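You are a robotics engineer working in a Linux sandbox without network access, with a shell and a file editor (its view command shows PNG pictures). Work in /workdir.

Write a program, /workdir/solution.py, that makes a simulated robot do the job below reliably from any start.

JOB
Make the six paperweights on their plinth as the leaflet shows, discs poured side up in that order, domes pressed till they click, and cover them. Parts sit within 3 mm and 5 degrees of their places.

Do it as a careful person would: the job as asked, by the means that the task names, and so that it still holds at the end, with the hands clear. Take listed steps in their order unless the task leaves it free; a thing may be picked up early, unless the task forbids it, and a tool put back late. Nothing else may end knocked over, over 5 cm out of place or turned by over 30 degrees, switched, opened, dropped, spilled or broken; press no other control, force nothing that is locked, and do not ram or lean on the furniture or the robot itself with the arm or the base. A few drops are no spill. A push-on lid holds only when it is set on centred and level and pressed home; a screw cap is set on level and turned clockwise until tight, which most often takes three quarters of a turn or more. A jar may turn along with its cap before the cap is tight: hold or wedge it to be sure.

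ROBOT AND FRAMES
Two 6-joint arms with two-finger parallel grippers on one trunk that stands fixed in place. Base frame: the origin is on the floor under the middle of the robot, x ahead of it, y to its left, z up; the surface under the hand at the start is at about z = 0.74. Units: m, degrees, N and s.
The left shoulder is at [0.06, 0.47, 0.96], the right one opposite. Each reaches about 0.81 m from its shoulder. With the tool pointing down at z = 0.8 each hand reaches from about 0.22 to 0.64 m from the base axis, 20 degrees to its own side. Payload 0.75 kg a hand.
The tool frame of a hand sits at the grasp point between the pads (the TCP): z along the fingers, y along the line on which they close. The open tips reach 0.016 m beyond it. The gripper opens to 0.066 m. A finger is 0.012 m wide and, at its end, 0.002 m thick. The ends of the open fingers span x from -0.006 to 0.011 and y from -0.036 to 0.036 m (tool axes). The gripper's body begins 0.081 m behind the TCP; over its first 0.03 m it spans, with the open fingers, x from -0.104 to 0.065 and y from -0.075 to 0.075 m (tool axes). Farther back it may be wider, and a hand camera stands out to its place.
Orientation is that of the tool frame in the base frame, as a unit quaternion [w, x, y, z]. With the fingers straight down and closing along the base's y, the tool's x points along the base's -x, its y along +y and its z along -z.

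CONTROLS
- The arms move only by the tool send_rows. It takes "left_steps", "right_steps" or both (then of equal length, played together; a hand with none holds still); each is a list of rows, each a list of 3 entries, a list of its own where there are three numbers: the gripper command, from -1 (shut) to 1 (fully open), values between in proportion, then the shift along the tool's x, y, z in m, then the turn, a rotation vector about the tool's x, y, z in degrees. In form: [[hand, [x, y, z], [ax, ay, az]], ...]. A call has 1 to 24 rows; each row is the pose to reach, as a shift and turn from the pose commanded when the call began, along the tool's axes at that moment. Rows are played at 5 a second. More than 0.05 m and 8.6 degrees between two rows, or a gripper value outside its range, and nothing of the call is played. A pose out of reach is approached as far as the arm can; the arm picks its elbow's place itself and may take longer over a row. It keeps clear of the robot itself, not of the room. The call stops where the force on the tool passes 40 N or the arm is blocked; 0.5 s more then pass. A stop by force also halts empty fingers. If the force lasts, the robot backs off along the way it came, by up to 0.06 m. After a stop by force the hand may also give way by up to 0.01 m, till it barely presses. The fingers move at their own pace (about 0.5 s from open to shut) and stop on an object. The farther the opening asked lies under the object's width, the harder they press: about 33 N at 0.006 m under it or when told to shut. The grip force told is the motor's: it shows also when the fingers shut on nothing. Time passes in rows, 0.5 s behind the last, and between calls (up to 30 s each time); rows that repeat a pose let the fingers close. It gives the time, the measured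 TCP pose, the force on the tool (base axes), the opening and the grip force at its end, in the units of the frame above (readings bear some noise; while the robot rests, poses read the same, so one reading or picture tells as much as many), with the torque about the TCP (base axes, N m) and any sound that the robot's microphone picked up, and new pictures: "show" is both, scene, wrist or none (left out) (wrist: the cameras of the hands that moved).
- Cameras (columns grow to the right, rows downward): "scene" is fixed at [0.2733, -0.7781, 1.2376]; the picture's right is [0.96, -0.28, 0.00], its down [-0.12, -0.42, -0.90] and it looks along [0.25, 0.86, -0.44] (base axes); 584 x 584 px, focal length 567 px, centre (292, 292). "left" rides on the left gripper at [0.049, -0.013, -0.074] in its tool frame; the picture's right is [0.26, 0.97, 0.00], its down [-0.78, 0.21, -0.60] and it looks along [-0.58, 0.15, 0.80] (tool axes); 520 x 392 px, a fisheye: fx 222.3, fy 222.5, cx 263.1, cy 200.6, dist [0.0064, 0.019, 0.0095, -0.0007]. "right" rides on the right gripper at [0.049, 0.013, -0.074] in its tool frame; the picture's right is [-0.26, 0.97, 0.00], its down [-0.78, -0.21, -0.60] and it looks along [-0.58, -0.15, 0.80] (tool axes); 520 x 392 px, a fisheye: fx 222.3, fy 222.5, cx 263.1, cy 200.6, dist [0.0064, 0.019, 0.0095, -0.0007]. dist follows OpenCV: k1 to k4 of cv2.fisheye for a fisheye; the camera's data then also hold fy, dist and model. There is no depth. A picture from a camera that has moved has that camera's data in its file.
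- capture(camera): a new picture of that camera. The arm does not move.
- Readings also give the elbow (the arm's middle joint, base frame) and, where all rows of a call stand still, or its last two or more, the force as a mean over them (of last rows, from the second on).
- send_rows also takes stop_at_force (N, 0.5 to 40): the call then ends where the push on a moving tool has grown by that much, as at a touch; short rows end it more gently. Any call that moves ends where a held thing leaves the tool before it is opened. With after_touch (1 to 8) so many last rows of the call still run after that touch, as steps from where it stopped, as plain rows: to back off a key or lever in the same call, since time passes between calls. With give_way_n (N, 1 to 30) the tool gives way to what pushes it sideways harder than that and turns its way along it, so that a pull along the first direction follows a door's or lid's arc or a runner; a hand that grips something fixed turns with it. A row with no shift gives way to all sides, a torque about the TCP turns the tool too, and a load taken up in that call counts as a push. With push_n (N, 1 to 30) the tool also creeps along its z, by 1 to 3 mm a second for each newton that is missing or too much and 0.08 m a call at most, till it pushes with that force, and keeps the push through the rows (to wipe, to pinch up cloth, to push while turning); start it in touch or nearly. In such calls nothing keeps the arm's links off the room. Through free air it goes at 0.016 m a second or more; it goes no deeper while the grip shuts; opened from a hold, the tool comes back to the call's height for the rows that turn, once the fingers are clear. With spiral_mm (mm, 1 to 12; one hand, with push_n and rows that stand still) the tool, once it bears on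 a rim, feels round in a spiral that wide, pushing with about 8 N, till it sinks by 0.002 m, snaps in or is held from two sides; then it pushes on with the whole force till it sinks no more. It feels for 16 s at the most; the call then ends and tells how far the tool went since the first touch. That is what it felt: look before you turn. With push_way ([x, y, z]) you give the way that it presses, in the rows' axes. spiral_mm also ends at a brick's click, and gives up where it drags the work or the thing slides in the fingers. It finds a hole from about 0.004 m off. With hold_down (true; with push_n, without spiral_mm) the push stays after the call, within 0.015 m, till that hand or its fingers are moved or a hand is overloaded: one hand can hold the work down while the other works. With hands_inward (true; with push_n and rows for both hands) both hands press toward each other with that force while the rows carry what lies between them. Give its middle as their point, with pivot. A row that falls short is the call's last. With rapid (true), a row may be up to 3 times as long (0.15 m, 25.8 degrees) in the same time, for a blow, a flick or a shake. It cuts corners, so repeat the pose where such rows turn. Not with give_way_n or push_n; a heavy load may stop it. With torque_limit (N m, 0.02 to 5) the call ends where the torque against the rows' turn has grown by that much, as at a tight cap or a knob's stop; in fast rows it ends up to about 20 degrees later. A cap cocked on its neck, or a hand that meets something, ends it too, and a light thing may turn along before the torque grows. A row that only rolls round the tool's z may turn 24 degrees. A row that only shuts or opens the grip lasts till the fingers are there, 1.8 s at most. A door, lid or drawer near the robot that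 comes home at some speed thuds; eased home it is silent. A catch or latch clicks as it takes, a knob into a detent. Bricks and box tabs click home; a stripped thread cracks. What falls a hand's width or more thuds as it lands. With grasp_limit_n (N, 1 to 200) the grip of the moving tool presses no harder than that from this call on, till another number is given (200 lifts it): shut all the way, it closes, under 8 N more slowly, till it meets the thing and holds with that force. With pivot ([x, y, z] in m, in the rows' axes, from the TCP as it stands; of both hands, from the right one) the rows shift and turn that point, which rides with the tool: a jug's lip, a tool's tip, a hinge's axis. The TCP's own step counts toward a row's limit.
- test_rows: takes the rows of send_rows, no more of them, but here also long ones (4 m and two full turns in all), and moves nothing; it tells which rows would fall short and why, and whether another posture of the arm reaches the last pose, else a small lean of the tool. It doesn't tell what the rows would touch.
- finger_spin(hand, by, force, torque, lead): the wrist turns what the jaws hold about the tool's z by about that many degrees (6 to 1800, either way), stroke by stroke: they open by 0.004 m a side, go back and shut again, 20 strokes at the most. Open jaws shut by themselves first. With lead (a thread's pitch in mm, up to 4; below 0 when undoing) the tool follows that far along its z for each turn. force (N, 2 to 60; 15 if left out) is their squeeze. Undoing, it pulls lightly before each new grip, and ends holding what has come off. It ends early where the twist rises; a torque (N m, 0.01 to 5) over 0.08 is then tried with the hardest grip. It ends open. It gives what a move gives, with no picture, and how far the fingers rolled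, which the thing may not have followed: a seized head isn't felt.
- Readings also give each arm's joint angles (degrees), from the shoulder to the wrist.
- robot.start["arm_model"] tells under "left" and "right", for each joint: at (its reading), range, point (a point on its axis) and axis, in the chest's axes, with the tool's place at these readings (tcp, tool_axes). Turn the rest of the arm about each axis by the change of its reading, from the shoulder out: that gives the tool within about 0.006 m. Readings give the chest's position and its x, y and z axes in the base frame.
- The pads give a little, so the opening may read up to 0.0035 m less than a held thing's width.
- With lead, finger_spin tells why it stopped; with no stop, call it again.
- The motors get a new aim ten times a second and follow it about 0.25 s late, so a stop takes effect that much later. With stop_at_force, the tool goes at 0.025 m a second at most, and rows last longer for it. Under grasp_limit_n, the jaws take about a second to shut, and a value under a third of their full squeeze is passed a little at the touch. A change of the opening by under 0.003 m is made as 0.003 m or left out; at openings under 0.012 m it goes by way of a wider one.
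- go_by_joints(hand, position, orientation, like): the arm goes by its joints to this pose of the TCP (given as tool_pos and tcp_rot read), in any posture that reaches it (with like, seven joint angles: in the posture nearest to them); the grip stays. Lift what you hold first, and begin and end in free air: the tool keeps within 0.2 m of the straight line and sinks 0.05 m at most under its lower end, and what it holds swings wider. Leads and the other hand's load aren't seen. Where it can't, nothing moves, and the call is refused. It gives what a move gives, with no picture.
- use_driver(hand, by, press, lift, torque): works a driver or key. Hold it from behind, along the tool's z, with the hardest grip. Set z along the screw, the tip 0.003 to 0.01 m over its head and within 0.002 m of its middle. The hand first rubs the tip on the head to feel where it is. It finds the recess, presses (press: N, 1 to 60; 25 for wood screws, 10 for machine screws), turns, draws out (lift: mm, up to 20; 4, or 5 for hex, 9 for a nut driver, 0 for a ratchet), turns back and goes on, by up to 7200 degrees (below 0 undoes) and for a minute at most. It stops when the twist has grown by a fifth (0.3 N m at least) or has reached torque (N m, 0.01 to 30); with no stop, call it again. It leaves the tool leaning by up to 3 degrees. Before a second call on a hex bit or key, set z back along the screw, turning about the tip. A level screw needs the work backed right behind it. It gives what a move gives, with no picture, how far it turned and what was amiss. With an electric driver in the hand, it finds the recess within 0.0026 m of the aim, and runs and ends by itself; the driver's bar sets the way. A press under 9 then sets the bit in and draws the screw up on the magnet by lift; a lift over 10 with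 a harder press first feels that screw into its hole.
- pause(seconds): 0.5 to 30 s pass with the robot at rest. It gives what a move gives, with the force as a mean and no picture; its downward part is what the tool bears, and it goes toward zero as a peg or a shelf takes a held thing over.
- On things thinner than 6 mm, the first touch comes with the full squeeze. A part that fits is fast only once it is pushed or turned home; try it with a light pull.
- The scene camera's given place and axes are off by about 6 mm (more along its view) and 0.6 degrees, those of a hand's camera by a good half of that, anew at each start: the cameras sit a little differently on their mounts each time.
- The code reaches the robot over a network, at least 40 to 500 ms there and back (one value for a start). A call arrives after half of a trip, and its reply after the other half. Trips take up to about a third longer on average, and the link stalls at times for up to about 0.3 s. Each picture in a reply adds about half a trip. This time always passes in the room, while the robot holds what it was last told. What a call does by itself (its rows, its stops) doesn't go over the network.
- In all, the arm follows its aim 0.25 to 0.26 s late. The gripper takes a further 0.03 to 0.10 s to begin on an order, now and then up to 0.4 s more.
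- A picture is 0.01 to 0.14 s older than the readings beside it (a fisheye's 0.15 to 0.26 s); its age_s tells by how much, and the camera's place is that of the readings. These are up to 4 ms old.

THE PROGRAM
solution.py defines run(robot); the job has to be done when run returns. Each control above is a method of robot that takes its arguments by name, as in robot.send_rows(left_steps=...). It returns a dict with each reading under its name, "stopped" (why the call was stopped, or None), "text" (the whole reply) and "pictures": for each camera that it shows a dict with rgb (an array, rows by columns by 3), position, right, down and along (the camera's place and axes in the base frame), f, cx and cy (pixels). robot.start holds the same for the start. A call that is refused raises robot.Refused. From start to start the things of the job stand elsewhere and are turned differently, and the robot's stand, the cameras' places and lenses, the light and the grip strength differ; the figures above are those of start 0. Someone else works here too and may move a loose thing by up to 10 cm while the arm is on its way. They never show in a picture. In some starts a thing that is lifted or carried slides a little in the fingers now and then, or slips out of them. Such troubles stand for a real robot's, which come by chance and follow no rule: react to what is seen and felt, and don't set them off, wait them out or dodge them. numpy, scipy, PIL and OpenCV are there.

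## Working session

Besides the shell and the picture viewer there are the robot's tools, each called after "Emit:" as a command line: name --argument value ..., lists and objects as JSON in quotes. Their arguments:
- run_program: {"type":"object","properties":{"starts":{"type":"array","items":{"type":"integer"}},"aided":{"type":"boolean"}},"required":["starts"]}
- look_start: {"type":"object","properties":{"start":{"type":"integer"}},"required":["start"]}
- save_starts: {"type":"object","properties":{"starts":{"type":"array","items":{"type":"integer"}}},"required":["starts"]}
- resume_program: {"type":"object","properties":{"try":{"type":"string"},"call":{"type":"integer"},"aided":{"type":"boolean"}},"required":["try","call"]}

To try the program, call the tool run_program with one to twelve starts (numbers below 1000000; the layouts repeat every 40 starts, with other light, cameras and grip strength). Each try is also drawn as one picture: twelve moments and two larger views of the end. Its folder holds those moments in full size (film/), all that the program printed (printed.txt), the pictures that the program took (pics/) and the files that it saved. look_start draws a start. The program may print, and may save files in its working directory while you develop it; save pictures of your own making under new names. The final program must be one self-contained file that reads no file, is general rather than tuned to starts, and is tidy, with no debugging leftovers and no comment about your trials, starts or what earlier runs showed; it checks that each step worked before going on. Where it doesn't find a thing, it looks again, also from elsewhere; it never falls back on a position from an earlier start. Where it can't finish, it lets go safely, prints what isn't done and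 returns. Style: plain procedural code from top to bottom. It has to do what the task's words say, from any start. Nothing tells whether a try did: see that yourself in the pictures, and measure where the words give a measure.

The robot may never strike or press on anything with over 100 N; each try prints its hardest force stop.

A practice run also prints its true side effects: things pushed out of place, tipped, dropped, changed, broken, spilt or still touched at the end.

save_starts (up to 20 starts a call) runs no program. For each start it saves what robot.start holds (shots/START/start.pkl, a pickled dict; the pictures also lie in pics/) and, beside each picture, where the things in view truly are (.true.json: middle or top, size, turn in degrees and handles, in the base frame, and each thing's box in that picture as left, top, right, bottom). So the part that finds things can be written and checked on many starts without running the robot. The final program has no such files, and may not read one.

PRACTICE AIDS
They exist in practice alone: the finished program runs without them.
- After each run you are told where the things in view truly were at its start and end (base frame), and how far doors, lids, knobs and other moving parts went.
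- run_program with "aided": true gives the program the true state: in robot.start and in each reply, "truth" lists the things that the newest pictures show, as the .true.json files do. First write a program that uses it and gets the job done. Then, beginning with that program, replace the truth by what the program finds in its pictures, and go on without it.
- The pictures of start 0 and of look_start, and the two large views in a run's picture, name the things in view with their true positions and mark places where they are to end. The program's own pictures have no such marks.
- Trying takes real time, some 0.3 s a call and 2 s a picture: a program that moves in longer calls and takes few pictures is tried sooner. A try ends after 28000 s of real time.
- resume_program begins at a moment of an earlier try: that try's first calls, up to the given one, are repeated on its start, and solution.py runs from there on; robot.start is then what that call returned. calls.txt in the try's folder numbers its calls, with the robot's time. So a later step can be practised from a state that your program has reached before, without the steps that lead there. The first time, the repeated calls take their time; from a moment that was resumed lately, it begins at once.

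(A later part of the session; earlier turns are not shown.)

```bash
cd /workdir; ls; ls src dev runs; wc -l src/*.py
```

```text
dev
pics
runs
shots
solution.py
src
start0
v
dev:
an1.py
an2.py
an3.py
an4.py
an5.py
an6.py
an7.py
base0.py
base1.py
build.py
crop.py
dbg.py
exp10.py
exp11.py
exp12.py
exp13.py
exp14.py
exp15.py
exp9.py
fing.py
geo.py
lay.py
lg.sh
lib.py
mont.py
plcal.py
plfit.py
plfits2.pkl
res.py
sh.py
shape.py
t1.py
t2.py
t3.py
t4.py
t5.py
t6.py
t7.py
t8.py

runs:
002_start1
003_start0
004_start5
004_start6
005_start5
006_start6
007_start6
008_start2
008_start9
009_start9
010_start9
011_start2
011_start3
012_start3
013_start3
014_start3
015_start3
016_start3
017_start2
017_start7

src:
a_head.py
b_kin.py
c_vision.py
d_plinth.py
e_parts.py
f_motion.py
g_plinth_steps.py
h_parts_steps.py
  133 src/a_head.py
  117 src/b_kin.py
  150 src/c_vision.py
  155 src/d_plinth.py
   80 src/e_parts.py
  141 src/f_motion.py
  121 src/g_plinth_steps.py
  271 src/h_parts_steps.py
 1168 total
```

```bash
cd /workdir; cat src/a_head.py src/b_kin.py
```

```text
"""Make six paperweights on their plinth, as the leaflet shows, and cover them.

The plinth is drawn to where both hands reach it upright, and serves as the gauge on which each arm
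finds the errors of its joints. Every part is measured in the hand's camera before it is taken, again
in the hand over its place, and once more after it is let go. Lengths are in m, angles in degrees.
"""
import cv2
import numpy as np
from scipy import ndimage
from scipy.optimize import least_squares
from scipy.spatial.transform import Rotation

MM = 0.001
UP = np.array([0.0, 0.0, 1.0])
TABLE_Z, BOARD_Z, PLATE_Z = 0.740, 0.749, 0.765
TRAVEL_Z = 0.835                                 # at this height the hand carries a part clear over the others
TIP = 16 * MM                                    # how far the fingertips reach beyond the TCP
FULL_OPENING = 66 * MM
PAD_X = 3 * MM                                   # the middle of the fingertips along the tool's x
# A finger in the tool's axes (mm), y counted from its pad: four corners about the tip, then the knuckle.
FINGER_OUTLINE = np.array([[-12.1, 2.4, -14], [-1.2, -0.6, 16], [8.9, -0.2, 16], [13.8, 16.2, -14],
                           [26, 25, -25], [32, 60, -35], [-10, 90, -75], [-40, 6, -70]])

PLATE_HALF = np.array([98.0, 65.0]) * MM         # the cream plate that holds the recesses
PLINTH_HALF = np.array([108.0, 75.0]) * MM
RECESS_RADIUS, RECESS_DEPTH = 22.1 * MM, 3.4 * MM
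# The leaflet's view from above, in the plinth's axes (x to the right, y to the back), in working order.
PLACES = {'pink': (66, -33), 'blue': (0, -33), 'yellow': (-66, -33),
          'purple': (66, 33), 'orange': (0, 33), 'teal': (-66, 33)}
HUES = {'pink': 328, 'blue': 220, 'yellow': 52, 'purple': 272, 'orange': 24, 'teal': 174}

# Round parts (mm): solids and hulls as (radius, bottom, top), and the circles that show as (radius, height).
SETTING_BODY = [(21, 0, 12), (18, 12, 18)]
SETTING_RIMS = [(21, 0), (21, 12), (18, 12), (18, 18), (16.2, 18)]
SHAPES = {
    'setting': dict(solids=SETTING_BODY, hull=SETTING_BODY, circles=SETTING_RIMS + [(16.2, 10)], bore=16.2),
    'filled': dict(solids=SETTING_BODY, hull=SETTING_BODY, circles=SETTING_RIMS, bore=16.2),
    'dome': dict(solids=[(21.25, 0, 10.5)], hull=[(21.5, 0, 11), (16, 11, 17), (10, 17, 22)],
                 circles=[(21.25, 0), (21.4, 10.5), (17.35, 11.05)]),
    'disc': dict(solids=[(15, 0, 7)], hull=[(15, 0, 7)], circles=[(14.8, 0), (14.8, 7)]),
}
WIDTH = {'setting': 42 * MM, 'dome': 44 * MM, 'disc': 30 * MM}
CLEAR = {'setting': 0.38, 'dome': 0.4, 'disc': 0.5}           # how well a part's edges show, at the least
TIP_HEIGHT = {'setting': 6 * MM, 'dome': 3.5 * MM, 'disc': 4 * MM}   # of the fingertips over its underside
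SEAT_HEIGHT = {'setting': 0.0, 'disc': 10 * MM, 'dome': 12 * MM}       # over the floor of the recess
MOUTH_HEIGHT = {'setting': RECESS_DEPTH, 'disc': 18 * MM, 'dome': 18 * MM}   # where it would catch

SEATED = {'setting': 1.5, 'disc': 2.2, 'dome': 2.6}           # how high (mm) over its seat it may look
TIPPING = 10.0                                   # a part goes in tipped, so that its low edge finds the way

SEARCH_SPOTS = {'setting': [(0.54, 0.23), (0.67, 0.22), (0.55, 0.38)],      # y counts toward the arm's own side
                'dome': [(0.54, 0.37), (0.67, 0.37), (0.55, 0.23)],
                'disc': [(0.52, 0.24), (0.62, 0.3), (0.52, 0.4)]}

JOINTS = [0, 1, 3, 4, 5, 6]                      # waist, shoulder, elbow, forearm roll, wrist pitch, wrist roll
UPPER_ARM, FOREARM, WRIST = 0.306, 0.300, 0.200
STRETCH = 0.962                                  # beyond it, the joints' friction reads as a hard push
SHOULDER_STOP = 80.0                             # the upper arm's largest angle from the vertical
# How far a joint's aim has to lead it, turning up and turning down, and how that grows with its lever.
LEAD = np.array([[0.12, 1.73, 0.47, 0.35, -0.09, 0.18], [-0.15, 1.01, -0.2, -0.3, -0.48, -0.22]])
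LEAD_PER_LEVER = np.array([[0, 2.6, 0, 0, -6, 0], [0, 4.7, 0, 0, -6, 0]])
STIFFNESS = np.array([38.0, 265.0, 227.0, 18.0, 37.0, 15.0])  # N m per radian


class Failed(Exception):
    """A step that could not be done."""


class Setback(Exception):
    """Something that calls for a new look and another try."""


class Slipped(Setback):
    """What was held has left the fingers."""


class BadGrip(Setback):
    """The held part has to be set down and taken anew."""


class PlinthMoved(Setback):
    """The plinth has to be looked for again."""


# ---------------------------------------------------------------- geometry

def turn(vector):
    """The rotation matrix of a rotation vector in radians."""
    return cv2.Rodrigues(np.asarray(vector, float))[0]


def turn_of(matrix):
    return Rotation.from_matrix(matrix).as_rotvec()


def yawed(angle):
    return turn(UP * np.radians(angle))


def yaw_of(matrix):
    return np.degrees(np.arctan2(matrix[1, 0], matrix[0, 0]))


def wrapped(angle, period=360.0):
    return (angle + period / 2) % period - period / 2


def unit(vectors):
    return vectors / (np.linalg.norm(vectors, axis=-1, keepdims=True) + 1e-12)


def squared_up(columns):
    """The rotation matrix nearest to three roughly orthogonal axes."""
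    u, _, vt = np.linalg.svd(np.array(columns, float).T)
    return u @ vt


def tilt_of(rot):
    return float(np.degrees(np.arccos(np.clip(rot[2, 2], -1, 1))))


def levelling(axis):
    """The least rotation that sets an axis upright."""
    return turn(unit(np.cross(axis, UP)) * np.arccos(np.clip(axis[2], -1, 1)))


def flat_distance(a, b):
    return float(np.hypot(a[0] - b[0], a[1] - b[1]))


def at_height(point, z):
    return np.array([point[0], point[1], z])


# ---------------------------------------------------------------- the arms' geometry

def make_arm(start, name):
    model = start['arm_model'][name]
    arm = dict(name=name, axis=unit(np.array(model['axis'], float))[JOINTS], point=np.array(model['point'])[JOINTS],
               zero=np.array(model['at'], float)[JOINTS], tcp=np.array(model['tcp']),
               tcp_axes=squared_up(model['tool_axes']), chest=np.array(start['chest position']),
               errors=np.zeros(6), lead=LEAD.copy(), load=np.zeros(6), grip=1.0, held=None, clicked=False, sightings=[])
    arm['base'] = arm['chest'] + arm['point'][0]
    read_arm(arm, start)
    arm['aim'] = arm['joints'].copy()
    picture = start['pictures'][name]
    pos, rot = tool_pose(arm)
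    arm['eye'] = rot.T @ (picture['position'] - pos)
    arm['eye_axes'] = rot.T @ squared_up([picture['right'], picture['down'], picture['along']])
    return arm


def chain(arm, joints):
    """The tool's position and rotation at these joint angles, and its motion per degree of each."""
    rot, pos, axes, points = np.eye(3), arm['chest'], [], []
    for axis, point, angle in zip(arm['axis'], arm['point'], joints - arm['zero']):
        axes.append(rot @ axis)
        points.append(rot @ point + pos)
        step = turn(axis * np.radians(angle))
        pos = pos + rot @ (point - step @ point)
        rot = rot @ step
    pos = pos + rot @ arm['tcp']
    return pos, rot @ arm['tcp_axes'], np.radians(np.hstack([np.cross(axes, pos - np.array(points)), axes]).T)


def solve_joints(arm, pos, rot, joints):
    """The joint angles near the given ones that put the tool at this pose."""
    for _ in range(40):
        now, axes, jacobian = chain(arm, joints)
        miss = np.r_[pos - now, turn_of(rot @ axes.T)]
        if np.abs(miss).max() < 2e-6:
            break
        step = np.linalg.lstsq(jacobian, miss, rcond=None)[0]
        joints = joints + step / max(1.0, np.abs(step).max() / 15)
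    return joints


def solve_point(arm, point, to, joints):
    """The joint angles that take a point of the tool to a place by the waist, shoulder and wrist pitch alone."""
    joints, used = joints.copy(), [0, 1, 4]
    for _ in range(6):
        pos, rot, jacobian = chain(arm, joints)
        moves = jacobian[:3] + np.cross(jacobian[3:].T, rot @ point).T
        joints[used] += np.linalg.solve(moves[:, used], to - pos - rot @ point)
    return joints


def read_arm(arm, reply):
    """Take the joint angles from a reply, refined by the tool's pose, since both are rounded."""
    name = arm['name']
    joints = np.array(reply[name + '_joint angles'])[JOINTS]
    pos, rot, jacobian = chain(arm, joints)
    told = Rotation.from_quat(np.roll(reply[name + '_tcp_rot'], -1)).as_matrix()
    miss = np.r_[reply[name + '_tool_pos'] - pos, turn_of(told @ rot.T), np.zeros(6)]
    noise = np.repeat([0.1 * MM, np.radians(0.05), 0.035, 0.035], 3)
    arm['joints'] = joints + np.linalg.lstsq(np.vstack([jacobian, np.eye(6)]) / noise[:, None], miss / noise, rcond=None)[0]
    arm['opening'] = reply[name + '_opening']


def tool_pose(arm):
    """Where the tool truly is, as far as the errors of the joints are known."""
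    return chain(arm, arm['joints'] + arm['errors'])[:2]


def bearing(arm, point):
    return np.degrees(np.arctan2(point[1] - arm['base'][1], point[0] - arm['base'][0]))


def outward(arm, point):
    return unit(at_height(point - arm['base'], 0))


def pointing_down(arm, point, roll=0.0, lean=0.0):
    """The tool's rotation over a point: the camera toward the shoulder, then rolled, then leaning outward."""
    return yawed(bearing(arm, point)) @ turn([0, -np.radians(lean), 0]) @ yawed(roll) @ np.diag([-1.0, 1.0, -1.0])


def gripping(arm, point, roll=0.0, lean=0.0):
    """Like pointing_down, but leaning about the line on which the fingers close, so that this stays level."""
    return yawed(roll) @ pointing_down(arm, point, 0.0, lean)


def attitude(arm, point, rot):
    """The roll and the lean for which pointing_down comes nearest to a rotation."""
    local = yawed(-bearing(arm, point)) @ rot @ np.diag([-1.0, 1.0, -1.0])
    return yaw_of(local), np.degrees(np.arcsin(-local[0, 2]))


def can_reach(arm, pos, rot, pitch=-90.0):
    """Whether the arm reaches a pose with the shoulder short of its stop and the wrist pitched down so far."""
    wrist = pos - WRIST * rot[:, 2] - arm['chest'] - arm['point'][1]
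    span = np.linalg.norm(wrist)
    if span > STRETCH * (UPPER_ARM + FOREARM):
        return False
    shoulder = np.arccos(wrist[2] / span) - np.arccos((UPPER_ARM ** 2 + span ** 2 - FOREARM ** 2) / (2 * UPPER_ARM * span))
    outward = unit(at_height(wrist, 0))
    forearm = unit(wrist - UPPER_ARM * (np.sin(shoulder) * outward + np.cos(shoulder) * UP))
    under = np.cross(np.cross(UP, outward), forearm)
    return np.degrees(shoulder) - arm['errors'][1] < SHOULDER_STOP and under @ rot[:, 2] >= np.sin(np.radians(pitch))


def least_lean(arm, point, roll=0.0):
    return next((lean for lean in range(50) if can_reach(arm, point, pointing_down(arm, point, roll, lean))), 50)



def within_reach(arm, pos, rot):
    """A position, drawn in toward the shoulder by as little as brings it within reach."""
    places = [pos - back * MM * outward(arm, pos) for back in range(0, 200, 2)]
    return next((place for place in places if can_reach(arm, place, rot)), pos)
```

```bash
cd /workdir; cat src/f_motion.py src/g_plinth_steps.py
```

```text
# ---------------------------------------------------------------- moving

def play(robot, arm, aims, grip=None, look=False, **options):
    """Send joint aims to the arm as rows. Gives the last reply."""
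    arm['grip'] = arm['grip'] if grip is None else float(np.clip(grip, -1, 1))
    steps = [arm['aim']]
    for aim in aims + [aims[-1]] * 2 * look:
        (pos, rot, _), (to, axes, _) = chain(arm, steps[-1]), chain(arm, aim)
        count = int(max(np.linalg.norm(to - pos) / 0.046, np.linalg.norm(turn_of(rot.T @ axes)) / 0.14)) + 1
        steps += list(np.linspace(steps[-1], aim, count + 1)[1:])
    for first in range(1, len(steps), 24):
        pos, rot, _ = chain(arm, arm['aim'])
        poses = [chain(arm, aim) for aim in steps[first:first + 24]]
        rows = [[arm['grip'], (rot.T @ (to - pos)).tolist(), np.degrees(turn_of(rot.T @ axes)).tolist()] for to, axes, _ in poses]
        show = 'wrist' if look and first + 24 >= len(steps) else 'none'
        reply = robot.send_rows(**{arm['name'] + '_steps': rows}, show=show, **options)
        read_arm(arm, reply)
        arm['aim'] = steps[first + len(rows) - 1]
        trace(arm, reply)  #DBG
        arm['clicked'] |= 'snap' in reply['text'] or 'click' in reply['text']
        if reply['stopped']:
            arm['aim'], arm['load'] = arm['joints'].copy(), np.zeros(6)
            break
    if arm['held'] and (arm['opening'] < arm['held']['width'] - 6 * MM or 'left the tool' in str(reply['stopped'])):
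        arm['held'] = None
        raise Slipped('a part slipped from the fingers')
    return reply


def follow(robot, arm, path, grip=None, look=False, push=None):
    """Lead the joints along a path of readings, each aimed ahead by what its friction holds back.

    With push, the tool is in touch with something and is to bear on it with that force (N, base axes).
    In free air, what the joints miss corrects their leads.
    """
    load = np.zeros(6) if push is None else np.degrees(np.degrees(push @ chain(arm, path[-1])[2][:3]) / STIFFNESS)
    aim, anchor, way, aims = arm['aim'] - arm['load'], arm['joints'], np.zeros(6), []
    run = np.zeros(6)  #DBG
    for index, joints in enumerate(path):
        moving = np.abs(joints - anchor) > 0.03
        run = np.where(moving & (np.sign(joints - anchor) != way), 0, run) + np.abs(joints - anchor) * moving  #DBG
        way, anchor = np.where(moving, np.sign(joints - anchor), way), np.where(moving, joints, anchor)
        leads = arm['lead'] + LEAD_PER_LEVER * np.degrees(chain(arm, joints)[2][2])
        aim = np.where(moving, joints + np.where(way > 0, *leads), aim)
        aims.append(aim + arm['load'] + (load - arm['load']) * min(1, (index + 1) / min(3, len(path))))
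    arm['load'] = load
    reply = play(robot, arm, aims, grip, look)
    miss = arm['joints'] - path[-1]
    if push is None:
        if reply['stopped']:
            raise Setback('the arm was stopped on its way')
        arm['lead'] = arm['lead'] - 0.45 * np.clip(miss, -0.6, 0.6) * [way > 0, way < 0]
    keep('move', hand=arm['name'], joints=arm['joints'], aim=arm['aim'], way=way, run=run, free=push is None, opening=arm['opening'], step=path[-1] - path[max(-3, -len(path))])  #DBG
    note('   miss', miss, (chain(arm, arm['joints'])[0] - chain(arm, path[-1])[0]) @ yawed(bearing(arm, tool_pose(arm)[0])) / MM)  #DBG
    return reply


def path_through(arm, poses, stride):
    """Joint readings along straight lines through true tool poses, slowing toward the end."""
    pos, rot = tool_pose(arm)
    joints, path = arm['joints'] + arm['errors'], []
    for index, (to, axes) in enumerate(poses):
        twist = turn_of(axes @ rot.T)
        count = int(max(1, np.ceil(np.linalg.norm(to - pos) / stride), np.ceil(np.linalg.norm(twist) / 0.11)))
        shares = list(np.arange(1, count + 1) / count)
        if index == len(poses) - 1:
            shares[-1:] = [1 - 0.45 / count, 1 - 0.15 / count, 1]
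        for share in shares:
            joints = solve_joints(arm, pos + share * (to - pos), turn(share * twist) @ rot, joints)
            path.append(joints - arm['errors'])
        pos, rot = to, axes
    return path


def move(robot, arm, poses, grip=None, look=False, stride=0.03, push=None):
    return follow(robot, arm, path_through(arm, poses, stride), grip, look, push)


def ease(robot, arm, point, to, look=False, push=None):
    """Take a point of the tool a short way. The elbow, which moves in jerks, stays."""
    step = solve_point(arm, point, to, arm['joints'] + arm['errors']) - arm['errors'] - arm['joints']
    return follow(robot, arm, [arm['joints'] + share * step for share in (0.3, 0.6, 0.85, 1.0)], look=look, push=push)


def settle(robot, arm, point, to, slack):
    """Ease a point of the tool to a place till it is within the slack: outward, sideways and in height (mm)."""
    for _ in range(5):
        pos, rot = tool_pose(arm)
        if (np.abs((pos + rot @ point - to) @ yawed(bearing(arm, to))) < np.array(slack) * MM).all():
            break
        ease(robot, arm, point, to)


def travel(robot, arm, pos, rot, grip=None, look=False, height=TRAVEL_Z):
    """Go to a pose, by way of a safe height unless it is close by. The wrist rolls the way that keeps it in its range."""
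    now, axes = tool_pose(arm)
    z = max(height * (flat_distance(now, pos) > 0.02), min(now[2], pos[2]))
    first, last = within_reach(arm, at_height(now, max(z, now[2])), axes), within_reach(arm, at_height(pos, max(z, pos[2])), rot)
    (roll, lean), (new_roll, new_lean) = attitude(arm, now, axes), attitude(arm, pos, rot)
    count = int(max(1, np.ceil(flat_distance(now, pos) / 0.06), np.ceil(abs(new_roll - roll) / 40)))
    poses = [(first, axes)] if now[2] < z - 2 * MM else []
    for share in np.arange(1, count) / count:
        point = first + share * (last - first)
        between = roll + share * (new_roll - roll)
        slant = max(lean + share * (new_lean - lean), least_lean(arm, point, between))
        poses.append((point, pointing_down(arm, point, between, slant)))
    return move(robot, arm, poses + [(last, rot)] * bool(pos[2] < z - MM) + [(pos, rot)], grip, look)


def set_opening(robot, arm, opening, look=False, **options):
    return play(robot, arm, [arm['aim']] * 2, grip_for(opening), look, **options)


def grip_for(opening):
    return 2 * opening / FULL_OPENING - 1


def view_of(robot, arm, reply):
    """The picture that came with a reply, or else a new one."""
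    picture = reply['pictures'].get(arm['name']) or robot.capture(camera=arm['name'])['pictures'][arm['name']]
    view = dict(make_view(arm, picture), reply=reply)
    keep_view(arm, view, picture, reply)  #DBG
    return view


def look_at(robot, arm, point, distance, lean=0.0, roll=0.0, ahead=5.0):
    """Take a picture with a point in the clear part of it, below the fingers."""
    sight = np.array([-np.sin(np.radians(ahead)), 0, np.cos(np.radians(ahead))])
    for slant in np.arange(lean, 60, 4):
        rot = pointing_down(arm, point, roll, slant)
        pos = point - rot @ (arm['eye'] + distance * sight)
        if can_reach(arm, pos, rot):
            break
    return view_of(robot, arm, travel(robot, arm, pos, rot, None if arm['held'] else 1.0, look=True, height=0.86))


def park(robot, arm):
    pos = at_height(arm['base'] + [0.26, 0, 0], 0.98)
    travel(robot, arm, pos, pointing_down(arm, pos), height=0.93)


# ---------------------------------------------------------------- step 1: the plinth

def find_plinth(robot, arm, job):
    """Look for the plinth, first where it was last seen, then all over the table's middle."""
    spots = [job['plinth'][0]] if 'plinth' in job else []
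    spots += [np.array([x, y, PLATE_Z]) for x, y in ((0.52, 0.02), (0.42, 0.0), (0.56, 0.1), (0.56, -0.1), (0.34, 0.0))]
    for spot in spots:
        view = look_at(robot, arm, spot, 0.31, lean=12.0)
        if 'first_view' in arm and calibrate_eye(arm, [view, arm['first_view']]):
            del arm['first_view']
            view = view_of(robot, arm, view['reply'])
        fit = search_plinth(view, yaw_of(job['plinth'][1]) if 'plinth' in job else -90.0, job['made'])
        if fit:
            job['stand'] += 1
            record_sighting(arm, view, fit, job['stand'])
            job['plinth'] = calibrate_joints(arm)
            return
    raise Failed('the plinth was not found')


def sight_plinth(robot, arm, job, viewpoints):
    """Look at the plinth from several sides, to learn its place and the errors of the arm's joints."""
    for distance, lean, roll in viewpoints:
        pos, rot = job['plinth']
        view = look_at(robot, arm, pos, distance, lean, roll, ahead=12.0)
        spread = np.vstack([spread_of([2, 2, 2], [0, 0, 0]), spread_of([0, 0, 0], [5, 5, 5])])
        fit = fit_plinth(view, pos, rot, spread, job['made'])
        note('sight', fit['quality'], fit['count'], (fit['pos'] - pos) / MM)  #DBG
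        if fit['quality'] > 0.45 and fit['count'] > 80 and flat_distance(fit['pos'], pos) < 0.02:
            record_sighting(arm, view, fit, job['stand'])
            job['plinth'] = calibrate_joints(arm)
        else:
            find_plinth(robot, arm, job)


def choose_pinch(arm, pos, rot):
    """The tool pose that pinches the plate between two recesses: nearly upright, and in line with the pull."""
    bridges = [((x, 0), 0) for x in (-66, 0, 66)] + [((x, y), 90) for x in (-33, 33) for y in (-33, 33)]
    options = []
    for centre, yaw in bridges:
        tip = pos + rot @ np.r_[centre, 0] * MM - UP * RECESS_DEPTH
        roll = wrapped(yaw_of(rot) + yaw - bearing(arm, tip), 180)
        for lean in range(0, 41, 2):
            axes = gripping(arm, tip, roll, lean)
            tcp = tip - axes @ [PAD_X + 0.15 * MM * lean, 0, TIP]
            if can_reach(arm, tcp + 0.006 * outward(arm, tcp), axes):
                options.append((lean + 0.05 * abs(roll) + 0.2 * abs(tip[1] - pos[1]) / MM, tcp, axes))
                break
    if not options:
        raise Failed('the plinth is out of reach')
    return min(options, key=lambda option: option[0])[1:]


def drag_plinth(robot, arm, job, goal):
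    """Pinch the plinth and slide it toward a goal: straight back from between the boards, then sideways."""
    pos, rot = job['plinth']
    tcp, axes = choose_pinch(arm, pos, rot)
    view = view_of(robot, arm, travel(robot, arm, tcp + UP * 0.03, axes, 1.0, look=True, height=0.86))
    fit = fit_plinth(view, pos, rot, spread_of([1, 1, 1], [3, 3, 2]), job['made'])
    note('pinch', fit['quality'], fit['count'], (fit['pos'] - pos) / MM, attitude(arm, tcp, axes))  #DBG
    if fit['quality'] < 0.4:
        return
    tcp = fit['pos'] + fit['rot'] @ rot.T @ (tcp - pos)
    move(robot, arm, [(tcp + UP * 0.012, axes)], grip_for(0.046))
    move(robot, arm, [(tcp, axes)], stride=0.006, push=-2 * UP)
    set_opening(robot, arm, 0.0)
    start = tool_pose(arm)[0]
    lean = np.degrees(np.arccos(-axes[2, 2]))
    length = min(pos[0] - goal[0], 0.1) if lean > 9 else pos[0] - goal[0]
    sideways = (goal[1] - pos[1]) * (lean <= 9)
    count, pull = int(np.ceil(max(abs(length), abs(sideways)) / 0.03)), 4.5
    for step in range(1, count + 2):
        if not 0.016 < arm['opening'] < 0.028:
            break
        share = min(1.0, step / count)
        to = start + [-length * share, sideways * np.clip(1 - (1 - share) * abs(length) / 0.06, 0, 1), 0]
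        way = unit(at_height(to - tool_pose(arm)[0], 0))
        if step > count and flat_distance(to, tool_pose(arm)[0]) < 0.01:
            break
        move(robot, arm, [(to, axes)], stride=0.012, push=pull * way + UP)
        pull = float(np.clip(pull + 0.15 * (to - tool_pose(arm)[0]) @ way / MM, 0, 10))
        note('drag', (tool_pose(arm)[0] - start) / MM, pull, arm['opening'])  #DBG
    follow(robot, arm, [arm['joints']] * 3, push=0 * UP)
    set_opening(robot, arm, 0.04)
    now, axes = tool_pose(arm)
    job['plinth'] = (pos + at_height(now - start, 0), rot)
    move(robot, arm, [(now + UP * 0.04, axes)])


def plinth_goal(pos, rot):
    """Where both hands reach all of the plinth, which still stands wholly on the table."""
    return np.array([max(0.295, 0.197 + np.abs(rot[0, :2]) @ PLINTH_HALF), np.clip(pos[1], -0.008, 0.012)])


def bring_plinth(robot, job):
    """Draw the plinth to the middle of the table's near side and calibrate both arms on it."""
    arm, other = job['arms']['left'], job['arms']['right']
    park(robot, other)
    find_plinth(robot, arm, job)
    if job['plinth'][0][1] < -0.015:
        arm, other = other, arm
        park(robot, other)
        find_plinth(robot, arm, job)
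    sight_plinth(robot, arm, job, [(0.21, 0, 40), (0.21, 0, -40)])
    for attempt in range(8):
        pos, rot = job['plinth']
        if flat_distance(pos, plinth_goal(pos, rot)) < 0.012 + 0.002 * attempt:
            break
        drag_plinth(robot, arm, job, plinth_goal(pos, rot))
        find_plinth(robot, arm, job)
    else:
        raise Failed('the plinth could not be drawn within reach')
    job['plinth'] = (pos, rot if job['made'] else facing(rot, -90.0))
    job['stand'] += 1
    for hand in (arm, other):
        if hand is other:
            find_plinth(robot, hand, job)
        sight_plinth(robot, hand, job, [(0.19, 0, 55), (0.15, 0, 0), (0.19, 0, -55)])
        hand['plinth'] = job['plinth']
        park(robot, hand)
```

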